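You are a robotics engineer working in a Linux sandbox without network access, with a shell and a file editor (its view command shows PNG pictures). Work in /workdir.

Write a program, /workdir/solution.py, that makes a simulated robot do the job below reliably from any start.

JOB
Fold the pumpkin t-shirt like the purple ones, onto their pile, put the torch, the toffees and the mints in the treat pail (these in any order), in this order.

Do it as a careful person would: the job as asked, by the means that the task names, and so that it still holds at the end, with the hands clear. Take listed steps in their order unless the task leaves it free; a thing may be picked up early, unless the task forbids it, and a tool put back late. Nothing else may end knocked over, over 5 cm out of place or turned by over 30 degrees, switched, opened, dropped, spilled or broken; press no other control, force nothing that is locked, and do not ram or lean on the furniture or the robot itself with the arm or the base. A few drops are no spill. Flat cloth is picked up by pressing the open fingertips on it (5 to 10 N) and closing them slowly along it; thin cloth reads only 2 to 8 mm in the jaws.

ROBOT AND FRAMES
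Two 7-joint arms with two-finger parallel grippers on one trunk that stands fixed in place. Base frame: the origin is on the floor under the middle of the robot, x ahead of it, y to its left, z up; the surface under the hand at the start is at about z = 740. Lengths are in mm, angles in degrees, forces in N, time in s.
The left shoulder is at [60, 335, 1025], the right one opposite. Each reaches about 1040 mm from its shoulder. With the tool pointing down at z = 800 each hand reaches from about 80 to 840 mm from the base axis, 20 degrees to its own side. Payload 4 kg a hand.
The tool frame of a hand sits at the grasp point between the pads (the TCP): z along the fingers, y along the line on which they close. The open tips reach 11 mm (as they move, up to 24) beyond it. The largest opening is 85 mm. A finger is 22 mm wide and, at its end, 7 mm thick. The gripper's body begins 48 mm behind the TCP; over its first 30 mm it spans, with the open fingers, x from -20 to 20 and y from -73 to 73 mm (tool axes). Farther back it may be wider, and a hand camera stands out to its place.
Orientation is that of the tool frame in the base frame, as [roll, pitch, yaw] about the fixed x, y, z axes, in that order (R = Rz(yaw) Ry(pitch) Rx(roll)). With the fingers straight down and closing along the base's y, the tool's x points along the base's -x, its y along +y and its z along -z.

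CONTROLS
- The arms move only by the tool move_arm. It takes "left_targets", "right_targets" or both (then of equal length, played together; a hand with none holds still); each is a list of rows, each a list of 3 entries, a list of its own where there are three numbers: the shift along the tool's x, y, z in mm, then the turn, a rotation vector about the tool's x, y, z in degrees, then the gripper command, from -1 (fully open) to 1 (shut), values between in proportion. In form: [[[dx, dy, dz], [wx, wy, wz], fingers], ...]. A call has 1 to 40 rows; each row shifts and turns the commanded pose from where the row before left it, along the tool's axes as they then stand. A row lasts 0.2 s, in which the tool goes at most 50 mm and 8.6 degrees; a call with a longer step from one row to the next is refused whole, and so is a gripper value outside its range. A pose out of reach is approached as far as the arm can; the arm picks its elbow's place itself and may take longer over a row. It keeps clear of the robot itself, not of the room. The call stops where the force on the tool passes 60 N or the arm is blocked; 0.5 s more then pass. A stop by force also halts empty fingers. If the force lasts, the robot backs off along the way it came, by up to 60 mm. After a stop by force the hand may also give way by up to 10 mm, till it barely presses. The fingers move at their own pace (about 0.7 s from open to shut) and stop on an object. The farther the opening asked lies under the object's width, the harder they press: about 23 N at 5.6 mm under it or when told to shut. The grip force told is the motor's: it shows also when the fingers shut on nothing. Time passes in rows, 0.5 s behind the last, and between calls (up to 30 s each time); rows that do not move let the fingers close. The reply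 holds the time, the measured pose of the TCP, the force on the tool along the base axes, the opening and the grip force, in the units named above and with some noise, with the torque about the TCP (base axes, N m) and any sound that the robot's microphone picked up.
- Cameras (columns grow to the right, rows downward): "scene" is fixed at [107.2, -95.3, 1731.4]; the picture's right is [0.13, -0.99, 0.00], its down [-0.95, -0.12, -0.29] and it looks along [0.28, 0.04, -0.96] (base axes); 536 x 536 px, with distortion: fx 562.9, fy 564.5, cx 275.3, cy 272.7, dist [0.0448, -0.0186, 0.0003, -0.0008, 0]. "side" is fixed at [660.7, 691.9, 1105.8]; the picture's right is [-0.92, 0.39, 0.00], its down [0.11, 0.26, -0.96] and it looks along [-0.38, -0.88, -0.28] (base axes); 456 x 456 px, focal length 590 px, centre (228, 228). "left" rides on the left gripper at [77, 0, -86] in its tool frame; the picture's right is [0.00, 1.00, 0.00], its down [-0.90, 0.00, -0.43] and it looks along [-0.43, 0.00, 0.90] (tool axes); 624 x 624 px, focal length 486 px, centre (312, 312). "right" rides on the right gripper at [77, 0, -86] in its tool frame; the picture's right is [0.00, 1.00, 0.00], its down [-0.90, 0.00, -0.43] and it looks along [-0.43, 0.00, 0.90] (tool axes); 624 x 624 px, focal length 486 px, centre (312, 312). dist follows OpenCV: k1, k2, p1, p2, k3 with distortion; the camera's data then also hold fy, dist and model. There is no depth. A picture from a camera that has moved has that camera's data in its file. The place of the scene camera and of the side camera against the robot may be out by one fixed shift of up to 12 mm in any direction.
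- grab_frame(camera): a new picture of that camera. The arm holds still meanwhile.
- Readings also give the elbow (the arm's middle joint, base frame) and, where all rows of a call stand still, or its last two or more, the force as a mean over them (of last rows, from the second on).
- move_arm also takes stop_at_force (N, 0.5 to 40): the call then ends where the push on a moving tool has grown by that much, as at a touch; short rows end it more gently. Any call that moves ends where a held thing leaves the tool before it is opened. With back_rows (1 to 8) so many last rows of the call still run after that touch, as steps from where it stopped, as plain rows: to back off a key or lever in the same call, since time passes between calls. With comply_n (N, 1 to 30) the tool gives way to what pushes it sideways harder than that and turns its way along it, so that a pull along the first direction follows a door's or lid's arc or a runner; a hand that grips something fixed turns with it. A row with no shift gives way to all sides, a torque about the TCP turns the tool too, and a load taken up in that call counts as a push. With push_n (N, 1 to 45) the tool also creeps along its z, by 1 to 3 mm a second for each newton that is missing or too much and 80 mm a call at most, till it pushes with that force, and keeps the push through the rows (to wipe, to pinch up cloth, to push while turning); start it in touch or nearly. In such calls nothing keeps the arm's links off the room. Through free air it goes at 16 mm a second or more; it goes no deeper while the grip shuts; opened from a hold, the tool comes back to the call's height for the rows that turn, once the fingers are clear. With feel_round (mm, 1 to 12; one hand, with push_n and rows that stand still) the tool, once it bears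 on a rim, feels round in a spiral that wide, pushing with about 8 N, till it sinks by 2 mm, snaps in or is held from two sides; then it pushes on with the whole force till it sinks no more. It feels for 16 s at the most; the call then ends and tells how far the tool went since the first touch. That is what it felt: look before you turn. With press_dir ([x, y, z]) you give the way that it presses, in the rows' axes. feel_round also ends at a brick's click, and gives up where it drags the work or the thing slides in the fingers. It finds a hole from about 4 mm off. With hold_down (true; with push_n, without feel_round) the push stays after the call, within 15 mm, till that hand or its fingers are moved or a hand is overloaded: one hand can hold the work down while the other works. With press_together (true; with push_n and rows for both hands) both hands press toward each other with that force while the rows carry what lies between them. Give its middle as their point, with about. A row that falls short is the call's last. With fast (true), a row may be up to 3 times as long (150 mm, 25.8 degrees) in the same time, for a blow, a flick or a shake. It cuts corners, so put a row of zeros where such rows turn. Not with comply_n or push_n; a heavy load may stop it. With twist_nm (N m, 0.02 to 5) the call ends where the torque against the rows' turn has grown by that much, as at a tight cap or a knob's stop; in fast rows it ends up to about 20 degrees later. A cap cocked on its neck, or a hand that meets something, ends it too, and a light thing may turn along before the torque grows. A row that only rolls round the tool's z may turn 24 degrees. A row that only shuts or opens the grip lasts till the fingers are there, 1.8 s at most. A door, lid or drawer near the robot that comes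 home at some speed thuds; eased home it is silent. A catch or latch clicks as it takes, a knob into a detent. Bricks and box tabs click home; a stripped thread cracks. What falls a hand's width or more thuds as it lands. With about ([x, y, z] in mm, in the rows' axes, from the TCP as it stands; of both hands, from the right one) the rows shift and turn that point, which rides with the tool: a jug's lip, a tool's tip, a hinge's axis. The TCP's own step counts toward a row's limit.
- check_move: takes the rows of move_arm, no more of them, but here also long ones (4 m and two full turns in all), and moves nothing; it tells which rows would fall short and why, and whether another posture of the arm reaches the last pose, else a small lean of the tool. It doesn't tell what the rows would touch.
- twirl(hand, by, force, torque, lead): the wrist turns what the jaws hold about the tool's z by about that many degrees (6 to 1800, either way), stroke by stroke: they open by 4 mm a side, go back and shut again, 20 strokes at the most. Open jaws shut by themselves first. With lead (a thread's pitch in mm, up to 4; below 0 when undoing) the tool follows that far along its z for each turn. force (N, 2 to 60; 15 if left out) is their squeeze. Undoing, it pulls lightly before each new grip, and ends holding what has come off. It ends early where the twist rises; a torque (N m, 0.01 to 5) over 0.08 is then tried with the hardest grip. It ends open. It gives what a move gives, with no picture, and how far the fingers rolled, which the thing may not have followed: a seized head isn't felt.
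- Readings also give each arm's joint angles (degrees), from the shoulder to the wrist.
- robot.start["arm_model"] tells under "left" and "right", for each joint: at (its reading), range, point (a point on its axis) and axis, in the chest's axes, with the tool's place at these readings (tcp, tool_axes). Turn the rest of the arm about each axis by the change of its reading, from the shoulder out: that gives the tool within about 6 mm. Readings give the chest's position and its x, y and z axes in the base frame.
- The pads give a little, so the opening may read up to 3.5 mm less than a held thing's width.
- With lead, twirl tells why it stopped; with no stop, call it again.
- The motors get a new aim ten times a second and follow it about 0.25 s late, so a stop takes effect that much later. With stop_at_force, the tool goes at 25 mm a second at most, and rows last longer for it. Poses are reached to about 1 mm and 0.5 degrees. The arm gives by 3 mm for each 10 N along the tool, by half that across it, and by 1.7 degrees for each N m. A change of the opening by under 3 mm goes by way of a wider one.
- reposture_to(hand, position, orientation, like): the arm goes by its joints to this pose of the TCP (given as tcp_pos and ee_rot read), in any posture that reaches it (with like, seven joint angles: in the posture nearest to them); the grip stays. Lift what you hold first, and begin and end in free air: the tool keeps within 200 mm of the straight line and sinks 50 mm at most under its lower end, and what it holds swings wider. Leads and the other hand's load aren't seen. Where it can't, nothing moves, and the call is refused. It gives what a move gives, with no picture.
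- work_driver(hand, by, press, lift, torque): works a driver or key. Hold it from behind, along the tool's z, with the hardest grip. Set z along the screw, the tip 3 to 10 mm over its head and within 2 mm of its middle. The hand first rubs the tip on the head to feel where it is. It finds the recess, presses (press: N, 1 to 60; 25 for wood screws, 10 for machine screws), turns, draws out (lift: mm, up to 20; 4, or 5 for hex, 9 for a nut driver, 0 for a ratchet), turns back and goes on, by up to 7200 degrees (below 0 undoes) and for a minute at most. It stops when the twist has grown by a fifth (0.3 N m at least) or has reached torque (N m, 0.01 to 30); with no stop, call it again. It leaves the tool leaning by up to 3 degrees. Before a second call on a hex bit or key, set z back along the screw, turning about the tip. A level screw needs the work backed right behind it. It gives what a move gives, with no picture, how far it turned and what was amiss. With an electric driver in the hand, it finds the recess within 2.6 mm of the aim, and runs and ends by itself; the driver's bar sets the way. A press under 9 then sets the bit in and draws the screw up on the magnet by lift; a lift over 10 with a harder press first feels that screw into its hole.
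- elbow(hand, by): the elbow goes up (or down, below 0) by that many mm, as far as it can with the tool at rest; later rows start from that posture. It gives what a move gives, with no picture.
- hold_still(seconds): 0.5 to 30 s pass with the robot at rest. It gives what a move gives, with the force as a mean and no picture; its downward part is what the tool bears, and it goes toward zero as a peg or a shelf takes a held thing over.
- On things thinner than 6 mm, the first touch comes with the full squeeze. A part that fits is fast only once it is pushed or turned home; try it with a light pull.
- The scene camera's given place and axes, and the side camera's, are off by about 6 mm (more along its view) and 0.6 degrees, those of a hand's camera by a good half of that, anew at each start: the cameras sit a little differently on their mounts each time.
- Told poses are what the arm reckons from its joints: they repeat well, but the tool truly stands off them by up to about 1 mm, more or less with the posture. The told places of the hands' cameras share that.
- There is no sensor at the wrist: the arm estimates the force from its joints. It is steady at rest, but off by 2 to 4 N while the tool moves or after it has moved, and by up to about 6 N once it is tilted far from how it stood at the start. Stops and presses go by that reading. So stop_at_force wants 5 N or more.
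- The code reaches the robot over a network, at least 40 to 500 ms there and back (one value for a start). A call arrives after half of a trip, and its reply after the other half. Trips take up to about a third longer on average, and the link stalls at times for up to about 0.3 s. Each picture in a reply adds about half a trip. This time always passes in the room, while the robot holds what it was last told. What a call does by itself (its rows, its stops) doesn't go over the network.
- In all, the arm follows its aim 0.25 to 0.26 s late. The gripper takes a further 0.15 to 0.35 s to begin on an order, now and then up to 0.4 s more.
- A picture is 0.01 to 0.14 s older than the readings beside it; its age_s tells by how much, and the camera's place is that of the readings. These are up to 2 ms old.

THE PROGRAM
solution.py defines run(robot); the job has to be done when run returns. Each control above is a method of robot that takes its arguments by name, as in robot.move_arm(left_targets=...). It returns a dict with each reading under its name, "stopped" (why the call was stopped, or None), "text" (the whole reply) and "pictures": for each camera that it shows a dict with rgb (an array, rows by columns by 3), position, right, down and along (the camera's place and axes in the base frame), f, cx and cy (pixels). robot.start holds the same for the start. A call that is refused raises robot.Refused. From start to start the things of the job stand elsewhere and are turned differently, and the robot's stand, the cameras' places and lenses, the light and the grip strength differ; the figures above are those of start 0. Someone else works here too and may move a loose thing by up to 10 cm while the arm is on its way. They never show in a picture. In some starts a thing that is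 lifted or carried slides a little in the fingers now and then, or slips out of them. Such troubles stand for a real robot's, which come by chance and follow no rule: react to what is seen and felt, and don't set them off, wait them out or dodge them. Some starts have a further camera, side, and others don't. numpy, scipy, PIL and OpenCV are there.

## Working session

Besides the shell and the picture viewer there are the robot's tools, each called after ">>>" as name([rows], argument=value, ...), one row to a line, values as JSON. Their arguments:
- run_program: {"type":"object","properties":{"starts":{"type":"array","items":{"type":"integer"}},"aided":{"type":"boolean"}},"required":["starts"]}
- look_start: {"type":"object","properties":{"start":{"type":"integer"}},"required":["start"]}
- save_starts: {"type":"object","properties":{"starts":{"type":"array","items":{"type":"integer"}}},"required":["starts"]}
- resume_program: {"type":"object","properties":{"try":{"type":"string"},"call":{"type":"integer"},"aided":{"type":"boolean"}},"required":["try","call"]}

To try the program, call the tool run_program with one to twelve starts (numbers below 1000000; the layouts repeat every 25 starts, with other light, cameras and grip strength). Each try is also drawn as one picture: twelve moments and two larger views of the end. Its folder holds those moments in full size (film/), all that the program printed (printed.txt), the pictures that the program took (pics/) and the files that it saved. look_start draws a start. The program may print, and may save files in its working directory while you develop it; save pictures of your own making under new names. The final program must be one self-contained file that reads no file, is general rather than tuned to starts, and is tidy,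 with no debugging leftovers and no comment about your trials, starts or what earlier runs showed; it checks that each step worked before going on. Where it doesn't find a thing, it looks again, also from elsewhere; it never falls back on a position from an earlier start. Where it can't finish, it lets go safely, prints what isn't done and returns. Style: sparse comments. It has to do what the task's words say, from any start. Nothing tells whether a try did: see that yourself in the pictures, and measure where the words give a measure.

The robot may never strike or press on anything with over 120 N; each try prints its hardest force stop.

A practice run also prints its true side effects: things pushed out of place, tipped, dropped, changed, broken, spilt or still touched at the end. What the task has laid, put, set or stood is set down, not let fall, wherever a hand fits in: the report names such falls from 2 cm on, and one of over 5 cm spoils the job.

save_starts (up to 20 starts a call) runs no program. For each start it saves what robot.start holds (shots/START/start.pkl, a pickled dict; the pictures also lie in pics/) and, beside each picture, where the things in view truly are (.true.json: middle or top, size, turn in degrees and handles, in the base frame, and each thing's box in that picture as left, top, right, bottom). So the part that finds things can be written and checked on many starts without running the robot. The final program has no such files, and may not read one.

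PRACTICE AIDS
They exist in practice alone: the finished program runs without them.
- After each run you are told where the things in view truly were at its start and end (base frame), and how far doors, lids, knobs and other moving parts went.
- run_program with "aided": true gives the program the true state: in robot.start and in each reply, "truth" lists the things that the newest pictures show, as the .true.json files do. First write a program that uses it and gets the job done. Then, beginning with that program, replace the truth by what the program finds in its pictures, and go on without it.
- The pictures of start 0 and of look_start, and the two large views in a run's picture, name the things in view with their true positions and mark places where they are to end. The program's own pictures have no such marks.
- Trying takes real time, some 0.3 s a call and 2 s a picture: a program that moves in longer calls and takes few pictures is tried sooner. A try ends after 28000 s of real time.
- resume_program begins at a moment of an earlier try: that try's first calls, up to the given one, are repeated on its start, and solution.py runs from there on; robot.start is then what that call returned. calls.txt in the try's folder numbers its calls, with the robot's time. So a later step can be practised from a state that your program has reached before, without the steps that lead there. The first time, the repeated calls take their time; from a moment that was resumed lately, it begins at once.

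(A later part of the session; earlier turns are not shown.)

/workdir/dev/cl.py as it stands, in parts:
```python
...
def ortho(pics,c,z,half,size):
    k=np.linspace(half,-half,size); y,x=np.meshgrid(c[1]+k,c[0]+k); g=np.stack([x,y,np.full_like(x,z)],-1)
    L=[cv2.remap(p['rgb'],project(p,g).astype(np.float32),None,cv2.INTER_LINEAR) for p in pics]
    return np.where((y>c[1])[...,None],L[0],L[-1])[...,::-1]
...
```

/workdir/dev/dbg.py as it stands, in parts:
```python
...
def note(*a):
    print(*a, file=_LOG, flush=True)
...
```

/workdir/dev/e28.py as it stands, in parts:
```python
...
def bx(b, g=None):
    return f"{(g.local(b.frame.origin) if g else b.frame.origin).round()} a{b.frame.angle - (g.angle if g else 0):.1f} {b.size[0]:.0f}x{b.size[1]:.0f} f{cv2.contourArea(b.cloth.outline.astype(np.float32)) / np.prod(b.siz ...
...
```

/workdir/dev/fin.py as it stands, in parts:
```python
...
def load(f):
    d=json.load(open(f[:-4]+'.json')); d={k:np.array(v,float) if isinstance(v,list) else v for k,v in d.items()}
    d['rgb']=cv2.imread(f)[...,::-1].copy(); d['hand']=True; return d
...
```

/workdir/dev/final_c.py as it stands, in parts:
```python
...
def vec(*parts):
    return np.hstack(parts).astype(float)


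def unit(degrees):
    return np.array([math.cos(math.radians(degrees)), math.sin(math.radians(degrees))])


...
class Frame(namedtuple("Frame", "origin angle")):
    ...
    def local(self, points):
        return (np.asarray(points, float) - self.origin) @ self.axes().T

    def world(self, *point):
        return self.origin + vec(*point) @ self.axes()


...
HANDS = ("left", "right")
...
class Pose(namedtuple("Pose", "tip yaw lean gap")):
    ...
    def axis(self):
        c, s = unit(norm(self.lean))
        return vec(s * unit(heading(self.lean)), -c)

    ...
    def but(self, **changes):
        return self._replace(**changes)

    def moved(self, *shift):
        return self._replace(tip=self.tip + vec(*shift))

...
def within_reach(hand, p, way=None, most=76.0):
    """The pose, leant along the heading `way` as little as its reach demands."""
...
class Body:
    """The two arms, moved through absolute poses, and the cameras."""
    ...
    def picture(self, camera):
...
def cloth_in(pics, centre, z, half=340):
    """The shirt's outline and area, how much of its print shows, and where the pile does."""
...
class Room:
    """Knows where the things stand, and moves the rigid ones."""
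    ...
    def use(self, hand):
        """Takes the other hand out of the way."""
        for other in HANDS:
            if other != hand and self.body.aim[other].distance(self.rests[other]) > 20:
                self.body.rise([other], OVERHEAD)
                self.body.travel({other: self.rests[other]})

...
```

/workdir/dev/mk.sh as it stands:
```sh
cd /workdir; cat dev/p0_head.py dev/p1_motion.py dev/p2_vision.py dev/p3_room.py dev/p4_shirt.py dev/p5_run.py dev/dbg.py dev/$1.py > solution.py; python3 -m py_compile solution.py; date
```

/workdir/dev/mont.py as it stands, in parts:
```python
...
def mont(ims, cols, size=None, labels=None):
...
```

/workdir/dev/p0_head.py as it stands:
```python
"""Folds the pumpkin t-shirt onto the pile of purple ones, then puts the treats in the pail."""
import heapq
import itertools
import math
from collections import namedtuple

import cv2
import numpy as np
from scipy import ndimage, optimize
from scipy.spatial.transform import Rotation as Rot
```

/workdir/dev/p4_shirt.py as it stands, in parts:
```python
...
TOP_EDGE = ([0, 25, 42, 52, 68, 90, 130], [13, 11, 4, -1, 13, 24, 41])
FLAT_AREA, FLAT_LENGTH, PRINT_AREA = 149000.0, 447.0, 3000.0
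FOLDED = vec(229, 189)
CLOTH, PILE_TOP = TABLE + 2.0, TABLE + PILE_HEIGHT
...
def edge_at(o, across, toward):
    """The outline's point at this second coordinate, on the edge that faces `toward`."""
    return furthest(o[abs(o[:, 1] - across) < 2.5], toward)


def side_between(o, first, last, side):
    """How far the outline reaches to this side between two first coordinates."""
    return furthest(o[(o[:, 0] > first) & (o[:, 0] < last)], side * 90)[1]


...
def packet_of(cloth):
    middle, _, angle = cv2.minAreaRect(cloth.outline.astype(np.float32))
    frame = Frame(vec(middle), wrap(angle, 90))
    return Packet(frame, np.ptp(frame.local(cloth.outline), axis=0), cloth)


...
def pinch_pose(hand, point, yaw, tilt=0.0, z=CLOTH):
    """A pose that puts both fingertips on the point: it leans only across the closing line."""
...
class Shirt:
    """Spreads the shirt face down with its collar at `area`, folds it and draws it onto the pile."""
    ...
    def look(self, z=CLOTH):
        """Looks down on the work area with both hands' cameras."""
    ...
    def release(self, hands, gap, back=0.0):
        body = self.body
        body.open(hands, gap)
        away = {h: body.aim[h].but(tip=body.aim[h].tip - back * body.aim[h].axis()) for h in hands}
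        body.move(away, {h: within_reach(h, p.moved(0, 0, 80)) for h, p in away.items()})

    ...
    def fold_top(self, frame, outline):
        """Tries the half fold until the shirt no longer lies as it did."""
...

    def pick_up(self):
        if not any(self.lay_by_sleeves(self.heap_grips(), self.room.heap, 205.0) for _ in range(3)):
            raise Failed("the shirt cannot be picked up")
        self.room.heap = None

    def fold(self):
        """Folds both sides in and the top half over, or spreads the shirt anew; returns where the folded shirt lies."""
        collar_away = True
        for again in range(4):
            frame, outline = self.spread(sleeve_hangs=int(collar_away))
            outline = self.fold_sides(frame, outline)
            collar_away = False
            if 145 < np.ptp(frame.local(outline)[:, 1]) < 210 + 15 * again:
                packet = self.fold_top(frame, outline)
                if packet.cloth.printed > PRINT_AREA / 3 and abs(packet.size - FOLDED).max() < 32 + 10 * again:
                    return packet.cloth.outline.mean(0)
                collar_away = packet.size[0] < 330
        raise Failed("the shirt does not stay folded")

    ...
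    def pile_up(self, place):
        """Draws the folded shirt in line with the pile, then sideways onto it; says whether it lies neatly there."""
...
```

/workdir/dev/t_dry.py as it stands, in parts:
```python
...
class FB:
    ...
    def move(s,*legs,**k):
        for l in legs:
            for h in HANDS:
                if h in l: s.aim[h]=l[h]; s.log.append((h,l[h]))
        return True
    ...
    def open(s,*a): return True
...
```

View /workdir/viz/m2.png

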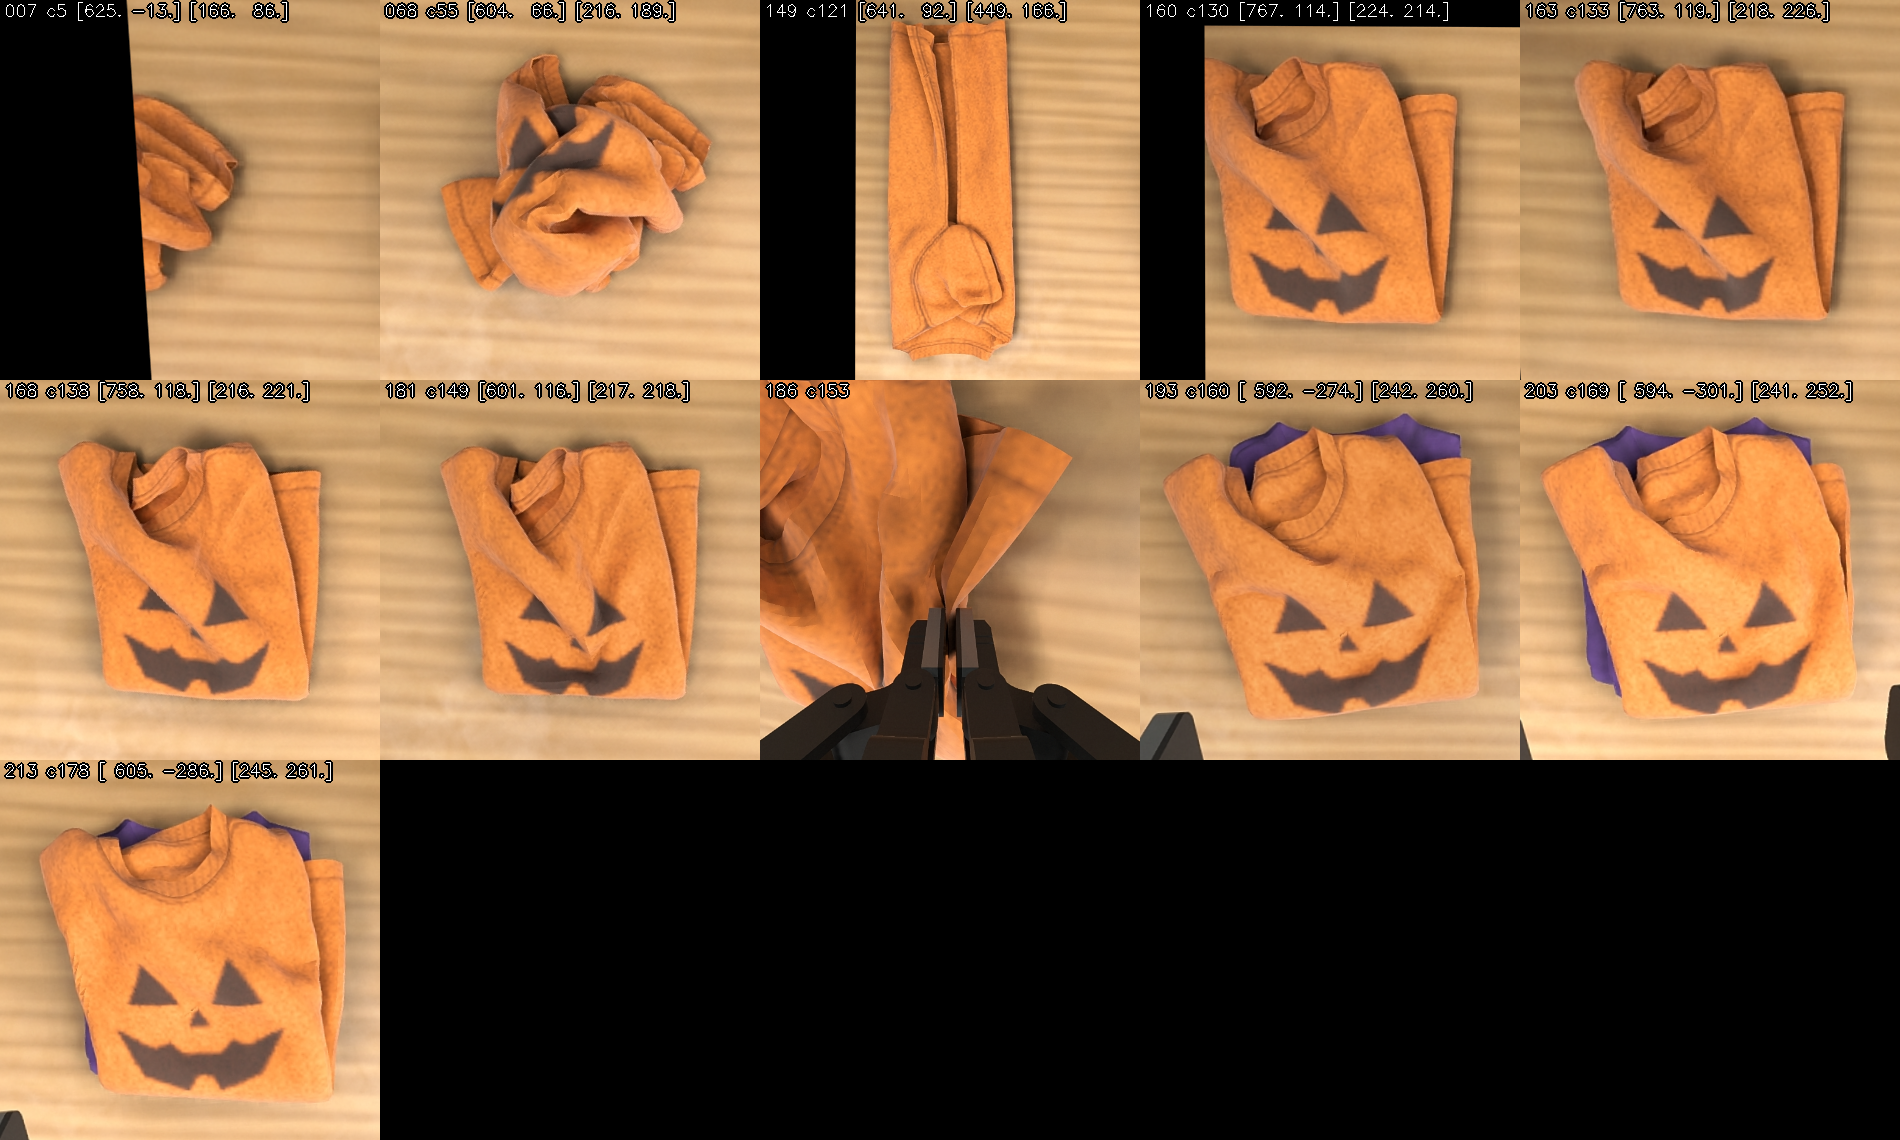

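```bash
cd /workdir; sed -n 119,132p runs/040_start2216/calls.txt; sed -n '1,/^def run/p' dev/e28.py | head -n -1 > dev/e30.py; cat >> dev/e30.py <<'E'
def run(robot):
    note(robot.start["text"])
    body = Body(robot)
    for h in HANDS: body.aim[h] = body.aim[h].but(gap=0.0)
    room = Room(body); sh = Shirt(room, (420, 90))
    def pics():
        body.picture("left"); body.picture("right")
    pics(); body.picture("scene")
    body.open(HANDS, 26.0); pics()
    away = {h: body.aim[h].but(tip=body.aim[h].tip - 25 * body.aim[h].axis()) for h in HANDS}
    body.move(away); pics()
    body.move({h: within_reach(h, p.moved(0, 0, 80)) for h, p in away.items()}); pics(); body.picture("scene")
    p = packet_of(sh.look(CLOTH + 3)); note("SHIRT", bx(p), p.cloth.printed)
E
sh dev/mk.sh e30
```

```text
119 249.3 s move_arm
120 249.3 s grab_frame
121 249.4 s grab_frame
122 252.3 s move_arm
123 255.2 s move_arm
124 260.3 s move_arm
125 262.8 s move_arm
126 264.8 s move_arm
127 266.6 s move_arm
128 268.7 s move_arm
129 268.7 s grab_frame
130 268.8 s grab_frame
131 271.1 s move_arm
132 271.1 s grab_frame
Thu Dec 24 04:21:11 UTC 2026
```

>>> resume_program(try="040_start2216", call=124, aided=true)

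```text
start 2216: the program ran to its end; ended at 268 s after 17 calls; force stops 0; side effects: none; picture: runs/041_start2216/film.png
truly, at the start (base frame, mm): pumpkin t-shirt middle [609.0, 61.0, 775.0], its own corners (two of the hem, then the upper outer ends) [[563.0, 64.0, 743.0], [602.0, 50.0, 741.0], [640.0, -18.0, 741.0], [609.0, 166.0, 741.0]], the middle of its top edge [664.0, 65.0, 746.0], 21% lying open; torch middle [466.0, 293.0, 782.0], turned 150.0 degrees; treat pail top [679.0, 364.0, 744.0], turned -68.0 degrees; toffees middle [471.0, 569.0, 755.0], turned -51.0 degrees; mints middle [422.0, 399.0, 752.0], turned -5.0 degrees; treat pail middle [679.0, 364.0, 790.0], turned -68.0 degrees
truly, at the end (base frame, mm): pumpkin t-shirt middle [752.0, 98.0, 755.0], its own corners (two of the hem, then the upper outer ends) [[763.0, 242.0, 750.0], [817.0, 65.0, 743.0], [764.0, 131.0, 753.0], [722.0, 149.0, 761.0]], the middle of its top edge [882.0, 88.0, 742.0], 29% lying open; torch middle [420.0, 492.0, 782.0], turned 150.0 degrees; treat pail top [687.0, 476.0, 744.0], turned -70.0 degrees; toffees middle [471.0, 569.0, 755.0], turned -51.0 degrees; mints middle [525.0, 444.0, 752.0], turned -2.0 degrees; treat pail middle [687.0, 476.0, 790.0], turned -70.0 degrees; folded t-shirt middle [605.0, -285.0, 771.0], turned -89.0 degrees; folded t-shirt middle [615.0, -281.0, 750.0], turned -91.0 degrees
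```

```bash
cd /workdir; cp dev/final_c.py solution.py; sed 's/ j\[[^]]*\]//g' runs/041_start2216/log.txt | cut -c1-260; python3 -c "
from PIL import Image, ImageDraw
import glob
fs=sorted(glob.glob('runs/041_start2216/pics/*.png'))[-12:]
S=470
W=Image.new('RGB',(S*4,S*3))
for i,f in enumerate(fs):
    im=Image.open(f).resize((S,S)); ImageDraw.Draw(im).text((4,4),f[-14:],fill=(255,255,255))
    W.paste(im,(S*(i%4),S*(i//4)))
W.save('viz/m1.png')
"
```

```text
clock: 258.2
left_tcp_pos: [831.0, 176.2, 782.8]
left_ee_rot: [-161.7, -23.7, -104.2]
left_wrist_force: [-0.2, 1.7, 2.2]
left_ft_torque: [-0.4, -0.05, -0.06]
left_finger_gap: 2.7
left_grasp_force: 34.7
left_joint angles: [-8.0, 79.0, -45.0, 31.4, 19.3, 61.3, 95.3]
left_elbow: [467.0, 394.0, 1109.9]
right_tcp_pos: [808.6, 28.1, 784.2]
right_ee_rot: [159.2, -23.3, 104.1]
right_wrist_force: [-0.2, 0.5, 0.9]
right_ft_torque: [0.0, -0.22, 0.09]
right_finger_gap: 4.0
right_grasp_force: 30.9
right_joint angles: [6.0, 85.2, -74.3, 31.4, 59.8, 58.2, 68.2]
right_elbow: [477.9, -296.9, 1066.0]
left joints allow a turn about the tool's z of: [80.0, -290.0]
right joints allow a turn about the tool's z of: [250.0, -110.0]
chest position: [-0.2, 0.1, 1024.8]
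chest axes: [[1.0, 0.0, 0.0001], [0.0, 1.0, 0.0], [-0.0001, 0.0, 1.0]]
#1 pic 1 left pics
#2 pic 2 right pics
#3 pic 3 scene 
#4 [261.0 774s] open l:[836,165,761] y-100 l[13,-27] F[0.1,2.4,1.8] g26.0 r:[815,39,763] y100 l[15,27] F[0.6,-0.3,0.4] g26.0 
#5 pic 4 left pics
#6 pic 5 right pics
#7 [262.1 785s]  l:[830,176,783] y-100 l[13,-27] F[0.2,1.9,0.7] g26.0 r:[809,27,784] y100 l[16,27] F[-0.4,0.3,-0.8] g26.0 
#8 pic 6 left pics
#9 pic 7 right pics
#10 [264.0 796s]  l:[830,176,863] y-100 l[15,-27] F[0.5,1.8,0.8] g26.0 r:[808,28,864] y100 l[16,27] F[-1.8,-0.7,-1.6] g26.0 
#11 pic 8 left pics
#12 pic 9 right pics
#13 pic 10 scene 
#14 [265.5 800s] rise<look l:[830,176,910] y-100 l[15,-27] F[0.8,1.9,0.1] g26.0 r:[808,27,909] y100 l[17,28] F[-0.2,-0.7,-1.8] g26.0 
#15 [267.8 802s] travel<look l:[639,297,1087] y-90 l[0,-25] F[0.9,2.1,-2.1] g85.3 r:[640,-119,1087] y90 l[0,25] F[-1.3,-0.1,-1.0] g85.3 
#16 pic 11 left look
#17 pic 12 right look
SHIRT [772. 124.] a7.1 245x233 f0.73 2410
```

View /workdir/viz/m1.png

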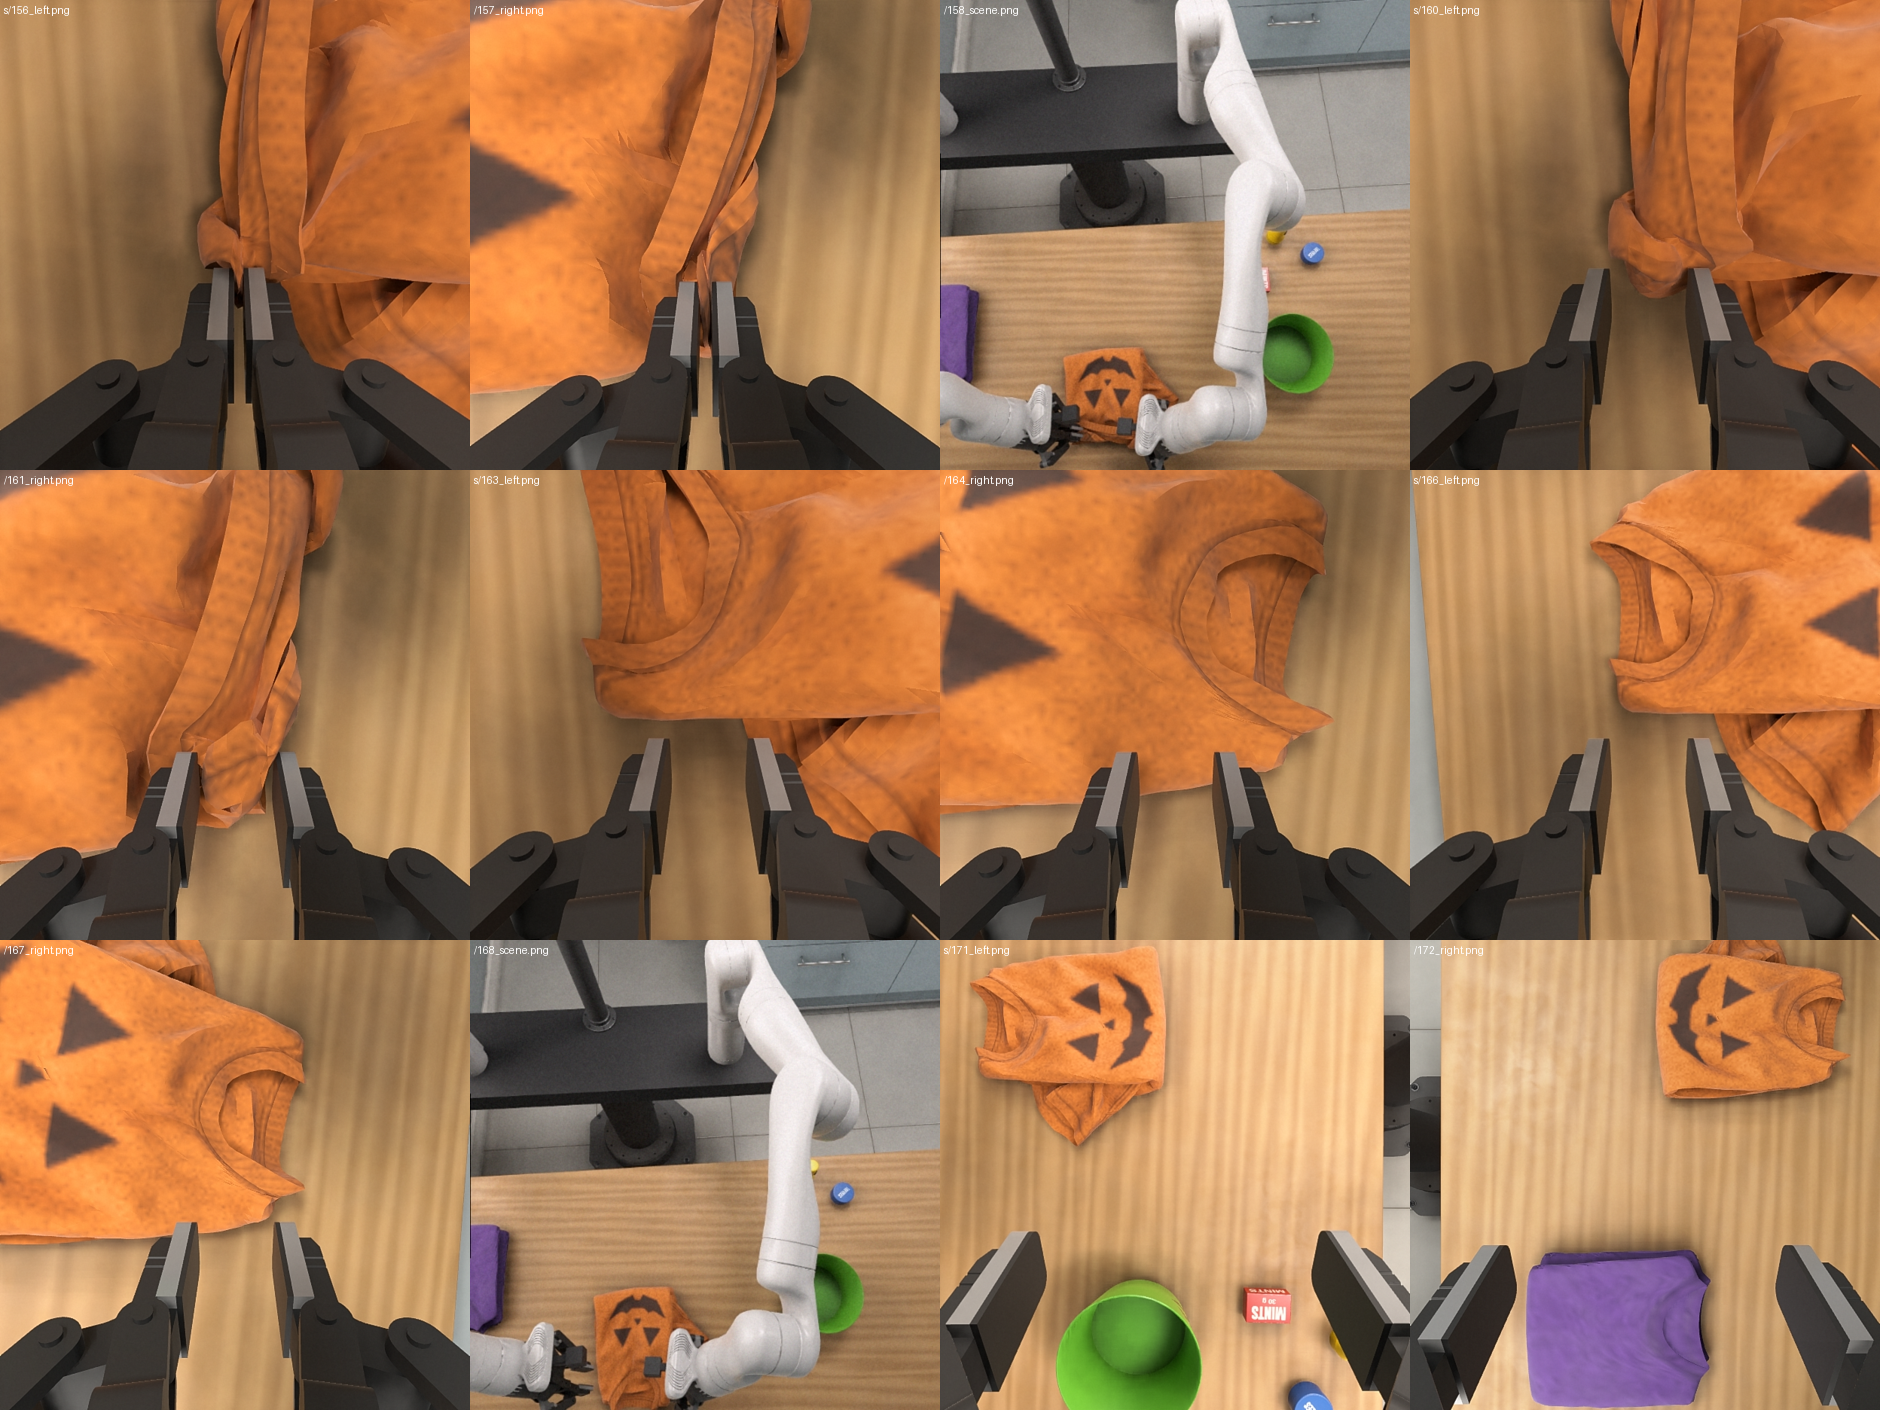

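```bash
cd /workdir; cp dev/p4_shirt.py dev/p4_shirt.c.bak; python3 - <<'E'
s=open('dev/p4_shirt.py').read()
s=s.replace('''    def pick_up(self):''','''    def straighten(self, frame, strip, packet):
        """Draws a top half that lies askew back over the lower one, by the shoulder that does not overhang."""
        lower = frame.local(strip)
        for _ in range(3):
            o = frame.local(packet.cloth.outline)
            end = o[:, 0].max()
            edges = {side: side_between(o, end - 90, end, side) for side in (1, -1)}
            over = {side: side * (edge - side_between(lower, end - 100, end - 50, side) - 6) for side, edge in edges.items()}
            side = max(over, key=over.get)
            if packet.size[1] < FOLDED[1] + 9 or over[side] < 15:
                break
            hand = HANDS[side > 0]
            spot = edge_at(o, edges[side] - side * 130, 0) - (40, 0)
            at = pinch_pose(hand, frame.world(spot), frame.angle, 15.0, CLOTH + 7)
            self.room.use(hand)
            if self.pinch({hand: at}, packet.frame.origin, 28.0):
                shift = -side * over[side] * unit(frame.angle + 90)
                self.carry(*({hand: within_reach(hand, at.moved(part * shift, z))} for part, z in ((0.2, 22), (1.1, 22), (1.1, 10))), step=15.0)
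                self.release([hand], 28.0, back=25.0)
            packet = packet_of(self.look(CLOTH + 3))
        return packet

    def pick_up(self):''')
open('dev/p4_shirt.py','w').write(s)
e=open('dev/e28.py').read()
e=e[:e.index("def run(robot)")]+'''
_look = Shirt.look
def _llook(self, *a):
    c = _look(self, *a); note("SHIRT look", bx(packet_of(c)), c.printed); return c
Shirt.look = _llook
_carry = Shirt.carry
def _lcarry(self, *legs, **k):
    if len(legs) == 3 and len(legs[0]) == 1:
        _carry(self, *legs[:2], **k); self.body.picture(*legs[0]); _carry(self, legs[2], **k)
    else: _carry(self, *legs, **k)
Shirt.carry = _lcarry
SKEW = 38
def run(robot):
    body = Body(robot)
    room = Room(body); sh = Shirt(room, (375, -10))
    ds = [pickle.load(open(f"/workdir/dev/pk2182_{h}.pkl", "rb")) for h in HANDS]
    outline = cloth_in(ds, vec(600, -10), CLOTH + 2).outline
    frame = Frame(vec(372, -14), 1.4)
    real_pinch, real_carry, n = Shirt.pinch, Shirt.carry, [0]
    def pinch(self, at, *a, **k):
        if n[0]: return real_pinch(self, at, *a, **k)
        for h in HANDS: body.aim[h] = body.aim[h].but(gap=0.0).moved(0, 0, -3.6)
        return True
    def carry(self, *legs, step=46.0):
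        if n[0]: return real_carry(self, *legs, step=step)
        n[0] = 1
        real_carry(self, *[{h: p.moved(0, SKEW * (i + 1) / len(legs), 0) for h, p in leg.items()} for i, leg in enumerate(legs)], step=25.0)
    Shirt.pinch, Shirt.carry = pinch, carry
    p = sh.fold_top(frame, outline)
    p = sh.straighten(frame, outline, p)
'''
open('dev/e31.py','w').write(e)
E
sh dev/mk.sh e31
```

```text
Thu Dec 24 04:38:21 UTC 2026
```

>>> resume_program(try="033_start2182", call=148, aided=true)

```text
start 2182: the program ran to its end; ended at 373 s after 20 calls; force stops 0; side effects: none; picture: runs/042_start2182/film.png
truly, at the start (base frame, mm): pumpkin t-shirt middle [547.0, -256.0, 775.0], its own corners (two of the hem, then the upper outer ends) [[503.0, -244.0, 743.0], [538.0, -265.0, 741.0], [563.0, -340.0, 741.0], [566.0, -153.0, 741.0]], the middle of its top edge [602.0, -262.0, 746.0], 20% lying open; torch middle [328.0, 178.0, 782.0], turned 152.0 degrees; treat pail top [628.0, 197.0, 744.0], turned -98.0 degrees; toffees middle [431.0, 145.0, 755.0], turned 169.0 degrees; mints middle [520.0, 10.0, 752.0], turned 24.0 degrees; treat pail middle [628.0, 197.0, 790.0], turned -98.0 degrees
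truly, at the end (base frame, mm): pumpkin t-shirt middle [675.0, 10.0, 755.0], its own corners (two of the hem, then the upper outer ends) [[761.0, -2.0, 751.0], [762.0, -41.0, 749.0], [680.0, -13.0, 745.0], [666.0, 82.0, 754.0]], the middle of its top edge [744.0, 4.0, 770.0], 26% lying open; torch middle [435.0, 314.0, 782.0], turned 150.0 degrees; treat pail top [627.0, 374.0, 744.0], turned -101.0 degrees; toffees middle [480.0, 394.0, 755.0], turned 161.0 degrees; mints middle [772.0, 320.0, 752.0], turned 29.0 degrees; treat pail middle [627.0, 374.0, 790.0], turned -101.0 degrees
```

```bash
cd /workdir; cp dev/final_c.py solution.py; sed 's/ j\[[^]]*\]//g' runs/042_start2182/log.txt | cut -c1-220; cat > dev/t_last.py <<'E'
import sys,glob,pickle
from PIL import Image, ImageDraw
fs=sorted(glob.glob(f'/workdir/runs/{sys.argv[1]}/v*pkl'))[-12:]
S=470; n=min(len(fs),4)
W=Image.new('RGB',(S*n,S*((len(fs)+3)//4)))
for i,f in enumerate(fs):
    im=Image.fromarray(pickle.load(open(f,'rb'))['pic']['rgb']).resize((S,S)); ImageDraw.Draw(im).text((4,4),f[-14:],fill=(255,255,255))
    W.paste(im,(S*(i%4),S*(i//4)))
W.save('/workdir/viz/m1.png')
E
python3 dev/t_last.py 042_start2182
```

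```text
SHIRT sides [372. -14.] a1.4 L-20..438 W91,-87 [[81, 84, 87, 91, 91, 86], [-81, -85, -86, -83, -78, -71]]
#1 [332.8 112s] carry<carry<fold_half l:[753,108,755] y-99 l[0,-26] F[-0.5,-0.7,-0.2] g2.4 r:[751,-20,757] y101 l[-1,26] F[0.3,-1.8,1.6] g3.1 
#2 [335.2 152s] open<release<fold_half l:[753,108,755] y-99 l[0,-26] F[-0.7,0.5,-1.4] g25.5 r:[751,-20,756] y101 l[-1,26] F[0.3,-0.9,1.4] g25.9 
#3 [336.7 170s] release<fold_half<fold_top l:[753,119,856] y-99 l[0,-26] F[-0.4,0.0,-2.2] g25.5 r:[752,-31,859] y101 l[1,27] F[1.2,-1.6,-0.7] g26.2 
#4 [338.5 179s] rise<look<fold_top l:[755,119,901] y-99 l[2,-27] F[0.5,-1.1,-0.7] g25.5 r:[752,-29,903] y101 l[4,28] F[1.1,-0.8,0.5] g26.2 
#5 [341.5 183s] travel<look<fold_top l:[597,198,1083] y-90 l[-1,-25] F[-0.8,-0.6,-1.2] g85.0 r:[595,-216,1085] y90 l[-1,25] F[-0.2,-0.8,0.2] g85.0 
#6 pic 1 left look<fold_top
#7 pic 2 right look<fold_top
SHIRT look [681.  18.] a-1.2 206x218 f0.85 1278
SHIRT top [681.  18.] a-1.2 206x218 f0.85 1278
#8 [346.9 192s] travel<use<straighten l:[450,640,1167] y-0 l[28,0] F[-0.3,1.5,-0.7] g85.0 
#9 [350.5 197s] travel<approach<pinch r:[735,-2,904] y2 l[15,0] F[-0.7,-1.0,2.3] g28.0 
#10 [354.7 234s] pinch<pinch<straighten r:[736,-2,748] y2 l[15,0] F[-0.9,0.0,9.3] g3.1 
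#11 [356.6 256s] carry<carry<straighten r:[734,-41,766] y2 l[14,0] F[0.1,-0.5,0.5] g3.1 
#12 pic 3 right carry<straighten
#13 [358.3 272s] carry<carry<straighten r:[734,-42,753] y2 l[14,0] F[-0.2,-0.7,2.4] g3.1 
#14 [360.2 288s] open<release<straighten r:[734,-42,754] y2 l[14,0] F[-0.2,-0.5,2.0] g28.3 
#15 [361.6 299s] release<straighten r:[729,-41,858] y2 l[14,0] F[-0.1,-0.8,1.0] g28.3 
#16 [362.9 300s] rise<look<straighten r:[730,-40,905] y2 l[14,0] F[-0.6,-1.0,-0.2] g28.3 
#17 [368.1 305s] settle<travel<look<straighten l:[596,198,1088] y-90 l[0,-26] F[0.9,-0.8,0.2] g85.0 
#18 [371.5 309s] travel<look<straighten l:[595,199,1088] y-90 l[0,-26] F[-0.6,-0.3,-0.3] g85.0 r:[595,-216,1086] y90 l[0,25] F[1.2,-0.8,-0.5] g85.0 
#19 pic 4 left look<straighten
#20 pic 5 right look<straighten
SHIRT look [683.   4.] a-5.4 213x195 f0.90 2183
```

View /workdir/viz/m1.png

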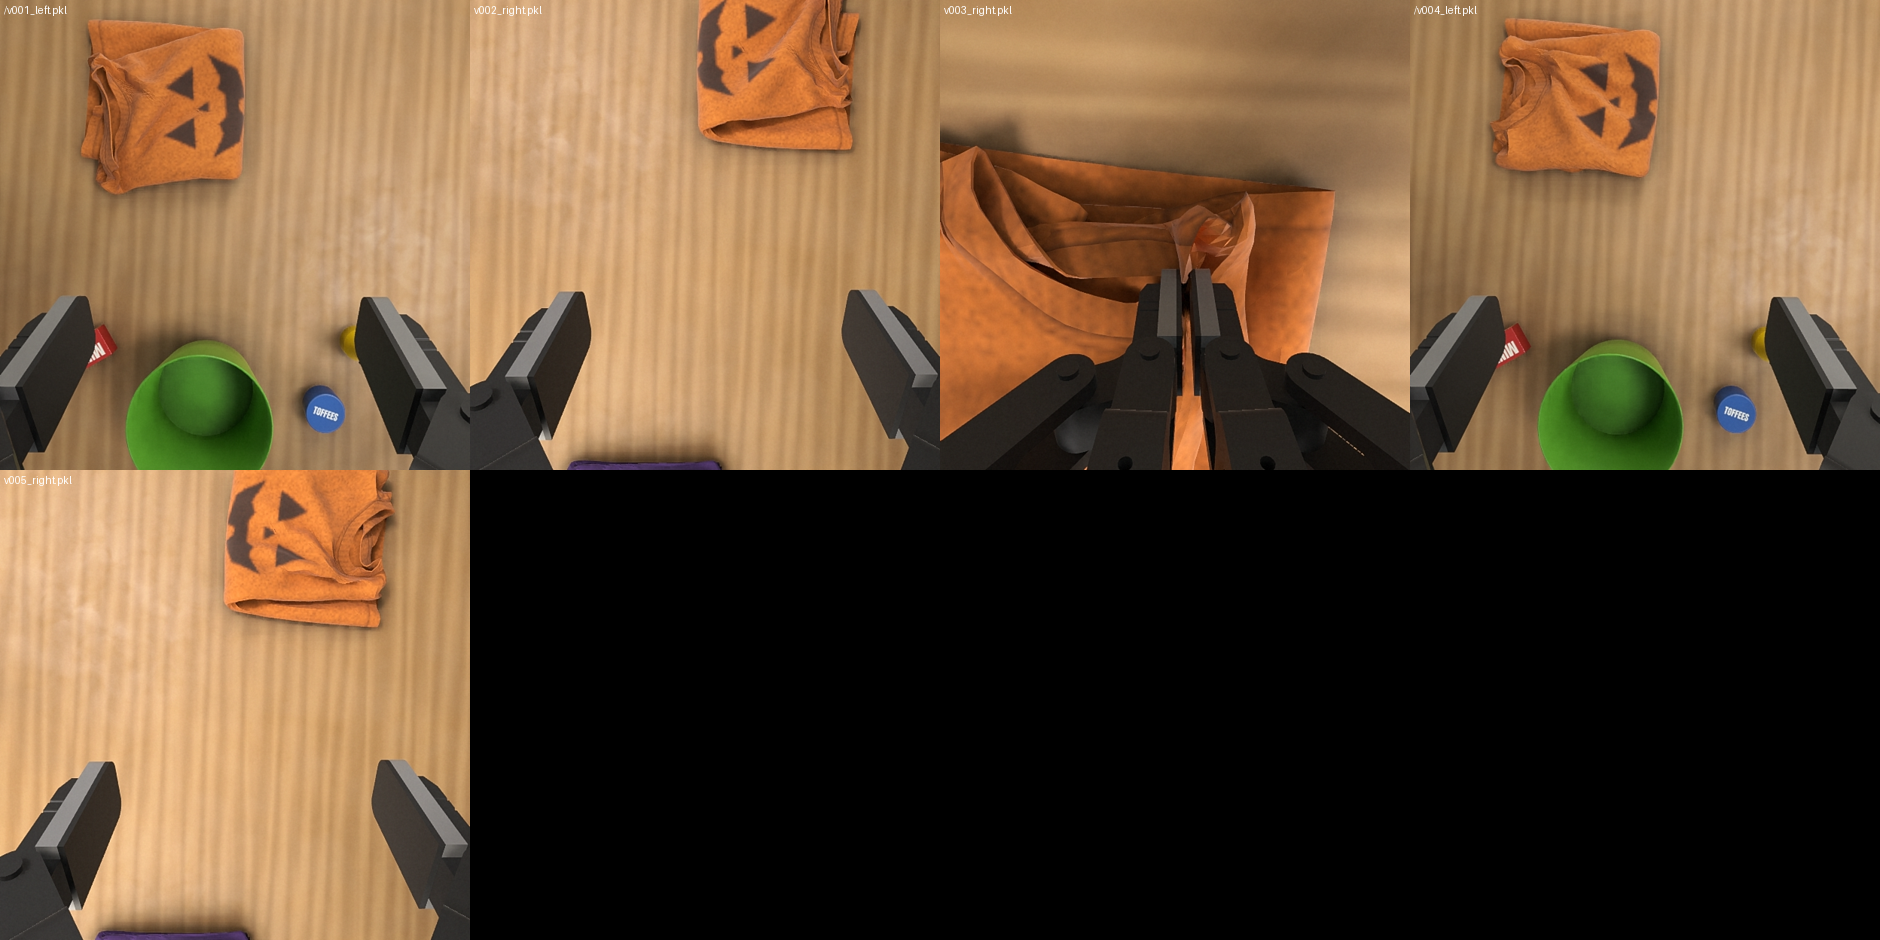

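```bash
cd /workdir; python3 - <<'E'
s=open('dev/p4_shirt.py').read()
s=s.replace("packet = self.fold_top(frame, outline)\n","packet = self.straighten(frame, outline, self.fold_top(frame, outline))\n").replace("447.0, 3000.0","447.0, 2700.0")
open('dev/p4_shirt.py','w').write(s)
e=open('dev/e31.py').read().replace("SKEW = 38","SKEW = -48").replace("p.moved(0, SKEW","p.moved(15 * (i + 1) / len(legs), SKEW")
e+="    note('SHIRT piled', sh.pile_up(p.cloth.outline.mean(0)))\n"
open('dev/e32.py','w').write(e)
E
sh dev/mk.sh e32
```

```text
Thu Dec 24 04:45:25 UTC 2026
```

>>> resume_program(try="033_start2182", call=148, aided=true)

```text
start 2182: the program ran to its end; ended at 603 s after 123 calls; force stops 0; side effects: none; picture: runs/043_start2182/film.png
truly, at the start (base frame, mm): pumpkin t-shirt middle [547.0, -256.0, 775.0], its own corners (two of the hem, then the upper outer ends) [[503.0, -244.0, 743.0], [538.0, -265.0, 741.0], [563.0, -340.0, 741.0], [566.0, -153.0, 741.0]], the middle of its top edge [602.0, -262.0, 746.0], 20% lying open; torch middle [328.0, 178.0, 782.0], turned 152.0 degrees; treat pail top [628.0, 197.0, 744.0], turned -98.0 degrees; toffees middle [431.0, 145.0, 755.0], turned 169.0 degrees; mints middle [520.0, 10.0, 752.0], turned 24.0 degrees; treat pail middle [628.0, 197.0, 790.0], turned -98.0 degrees
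truly, at the end (base frame, mm): pumpkin t-shirt middle [488.0, -581.0, 795.0], its own corners (two of the hem, then the upper outer ends) [[568.0, -538.0, 788.0], [573.0, -586.0, 793.0], [483.0, -639.0, 790.0], [492.0, -523.0, 793.0]], the middle of its top edge [585.0, -639.0, 795.0], 28% lying open; torch middle [435.0, 314.0, 782.0], turned 150.0 degrees; treat pail top [627.0, 374.0, 744.0], turned -101.0 degrees; toffees middle [480.0, 394.0, 755.0], turned 161.0 degrees; mints middle [772.0, 320.0, 752.0], turned 29.0 degrees; folded t-shirt middle [505.0, -585.0, 771.0], turned -89.0 degrees; folded t-shirt middle [515.0, -581.0, 750.0], turned -91.0 degrees
```

```bash
cd /workdir; cp dev/final_c.py solution.py; sed 's/ j\[[^]]*\]//g' runs/043_start2182/log.txt | grep "SHIRT\|straighten\|tow\|STOP" | grep -v "pic \|travel\|rise" | cut -c1-190; cat > dev/t_tow2.py <<'E'
import sys; R=sys.argv[1]; sys.argv=['x','0']
exec(open('/workdir/dev/fin.py').read().split("if __name__=='__main__':\n    rows")[0])
exec(open('/workdir/dev/p3_room.py').read()); exec(open('/workdir/dev/p4_shirt.py').read())
ims=[];nm=[]
for f in sorted(glob.glob(f'/workdir/runs/{R}/v*pkl')):
    d=pickle.load(open(f,'rb')); p=d['pic']; n=os.path.basename(f)[1:4]
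    if 'scene' in f or d['who'].startswith(('locate','survey')) or ('left' in f and d['who'].startswith('look')): continue
    if p['position'][2]<1000: ims.append(cv2.resize(p['rgb'][...,::-1],(380,380))); nm.append(n); continue
    z=792 if 'square' in d['who'] else 752
    cl=cloth_in([p],axis(p,750),z)
    if not cl or cl.area>85000: continue
    pk=packet_of(cl); h=160 if cl.area<55000 else 250
    ims.append(ortho([p],pk.frame.origin,z,h,380)); nm.append(f'{n} {pk.frame.origin.round()} {pk.size.round()}')
cv2.imwrite('/workdir/viz/m2.png',mont(ims,5,380,nm))
E
python3 dev/t_tow2.py 043_start2182
```

```text
SHIRT sides [372. -14.] a1.4 L-20..438 W91,-87 [[81, 84, 87, 91, 91, 86], [-81, -85, -86, -83, -78, -71]]
SHIRT look [696. -17.] a5.2 216x206 f0.85 2678
SHIRT top [696. -17.] a5.2 216x206 f0.85 2678
#10 [356.9 205s] pinch<pinch<straighten l:[748,16,750] y1 l[15,0] F[-0.3,2.4,12.1] g4.5 
#11 [358.8 223s] carry<carry<straighten l:[744,59,764] y1 l[14,0] F[0.3,0.8,-1.1] g3.5 
#13 [360.4 237s] carry<carry<straighten l:[744,58,752] y1 l[14,1] F[0.3,0.4,1.6] g3.5 
#14 [362.2 253s] open<release<straighten l:[744,59,752] y1 l[14,1] F[0.8,0.6,1.9] g27.6 
#15 [363.8 264s] release<straighten l:[740,58,856] y1 l[14,0] F[0.7,0.9,-0.9] g27.6 
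SHIRT look [704.   6.] a13.7 227x199 f0.86 3003
#23 [385.7 304s] pinch<pinch<straighten r:[779,-16,750] y2 l[15,0] F[0.2,-2.0,5.1] g3.1 
#24 [387.4 316s] carry<carry<straighten r:[778,-44,769] y2 l[15,0] F[-0.7,-0.7,1.2] g3.1 
#26 [389.1 332s] carry<carry<straighten r:[778,-44,758] y2 l[15,0] F[-0.5,-0.8,1.6] g3.1 
#27 [391.0 347s] open<release<straighten r:[778,-44,758] y2 l[15,0] F[-0.3,-1.0,1.2] g28.0 
#28 [392.4 355s] release<straighten r:[771,-44,860] y2 l[15,0] F[0.4,-1.1,0.5] g28.3 
SHIRT look [704.  -4.] a16.0 220x216 f0.83 2580
#36 [418.3 423s] pinch<pinch<straighten r:[765,-15,751] y2 l[15,0] F[0.5,-2.0,6.2] g2.8 
#37 [420.0 434s] carry<carry<straighten r:[763,-44,770] y2 l[15,0] F[-0.4,-0.3,1.4] g2.4 
#39 [421.7 447s] carry<carry<straighten r:[764,-44,758] y2 l[15,0] F[-0.1,0.6,1.0] g2.4 
#40 [423.8 460s] open<release<straighten r:[764,-44,758] y2 l[15,0] F[0.7,0.1,0.5] g27.6 
#41 [425.2 469s] release<straighten r:[758,-44,862] y2 l[15,0] F[-0.2,-1.1,0.6] g27.6 
SHIRT look [705.  -8.] a14.0 219x226 f0.82 2312
SHIRT packet [705. -10.] a13.8 217x226 f0.84 purple 0 None
#62 [465.5 536s] tow<pile_up r:[611,-32,747] y104 l[10,3] F[1.3,-0.2,4.2] g3.8 
#63 [468.7 557s] tow<pile_up r:[413,-10,751] y90 l[10,2] F[0.7,0.6,1.6] g3.8 
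#64 [475.2 589s] tow<pile_up r:[413,-9,751] y90 l[10,2] F[0.4,-0.8,1.6] g30.1 
#65 [476.6 598s] open<release<tow r:[413,-9,751] y90 l[10,2] F[0.5,-0.8,2.0] g30.1 
#66 [478.1 604s] release<tow<pile_up r:[408,-11,857] y90 l[10,3] F[-0.1,-0.8,1.5] g30.1 
SHIRT packet [507. -11.] a-3.1 219x223 f0.84 purple 0 None
#74 [502.0 682s] tow<pile_up r:[506,-76,746] y-3 l[1,11] F[-2.1,-3.7,13.3] g7.3 
#75 [503.5 694s] holds_both_halves<tow<pile_up r:[506,-51,785] y-3 l[0,10] F[1.3,-0.4,-1.0] g5.9 
SHIRT both False Frame(origin=array([ 502.4, -103.2]), angle=-93.12213134765625) 5.9
#77 [505.3 707s] tow<pile_up r:[504,-72,752] y-3 l[0,10] F[0.0,-0.7,2.5] g5.9 
#78 [507.1 717s] tow<pile_up r:[505,-83,751] y-3 l[0,10] F[0.0,-1.4,0.2] g30.1 
#79 [508.6 725s] open<release<tow r:[505,-83,751] y-3 l[0,10] F[-0.3,-1.0,0.3] g30.1 
#80 [510.2 733s] release<tow<pile_up r:[505,-87,856] y-3 l[0,10] F[0.1,-1.3,-0.1] g30.1 
SHIRT packet [507. -12.] a0.0 219x223 f0.83 purple 0 None
#88 [531.2 820s] tow<pile_up r:[510,-57,747] y0 l[1,11] F[-1.3,-3.4,16.5] g7.7 
#89 [533.2 839s] holds_both_halves<tow<pile_up r:[508,-33,784] y0 l[0,10] F[-0.5,-0.4,0.4] g4.9 
SHIRT both False Frame(origin=array([506.8, -84.2]), angle=-90.0) 4.9
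#91 [535.0 854s] tow<pile_up r:[508,-53,752] y0 l[0,10] F[-0.3,0.3,2.6] g4.9 
#92 [536.8 868s] tow<pile_up r:[508,-64,751] y0 l[0,10] F[0.3,-0.1,0.8] g30.1 
#93 [538.2 879s] open<release<tow r:[508,-64,751] y0 l[0,10] F[-0.3,-0.5,0.9] g30.1 
#94 [539.7 888s] release<tow<pile_up r:[507,-69,856] y0 l[0,10] F[-1.0,-0.1,-1.3] g30.1 
SHIRT packet [504.   0.] a0.0 219x214 f0.84 purple 0 None
#102 [558.0 938s] tow<pile_up r:[508,-26,746] y0 l[0,10] F[-0.5,-3.8,15.4] g9.4 
#103 [559.5 957s] holds_both_halves<tow<pile_up r:[505,-1,784] y1 l[0,10] F[-0.3,-1.4,-0.3] g8.8 
SHIRT both False Frame(origin=array([504.1, -51.1]), angle=-90.0) 8.8
#105 [561.3 976s] tow<pile_up r:[505,-22,752] y0 l[0,10] F[1.9,-1.0,2.4] g8.8 
#106 [563.0 993s] tow<pile_up r:[505,-32,751] y1 l[0,10] F[-0.4,-0.2,0.0] g30.1 
#107 [564.5 1003s] open<release<tow r:[505,-32,751] y1 l[0,10] F[0.0,-0.4,0.1] g30.1 
#108 [566.1 1014s] release<tow<pile_up r:[505,-36,856] y0 l[0,10] F[0.7,-0.7,1.2] g30.1 
SHIRT packet [503.   3.] a2.2 222x221 f0.82 purple 0 None
#116 [586.0 1063s] tow<pile_up r:[507,-33,748] y3 l[0,11] F[-0.5,-3.9,17.3] g8.0 
#117 [594.3 1149s] tow<pile_up r:[500,-631,794] y-1 l[0,11] F[0.8,2.4,4.4] g7.7 
#118 [596.0 1173s] tow<pile_up r:[499,-642,792] y-1 l[0,10] F[0.6,-1.9,0.6] g29.7 
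#119 [597.6 1191s] open<release<tow r:[499,-642,792] y-1 l[0,10] F[0.3,-1.3,0.5] g29.7 
#120 [599.1 1206s] release<tow<pile_up r:[499,-647,897] y-1 l[0,10] F[0.9,-1.0,0.3] g29.7 
SHIRT packet [1. 4.] a-3.5 220x220 f0.85 purple 1066 -76.0
SHIRT neat False Frame(origin=array([ 501.4, -585.7]), angle=np.float64(-1.0403946156495465))
SHIRT piled False
```

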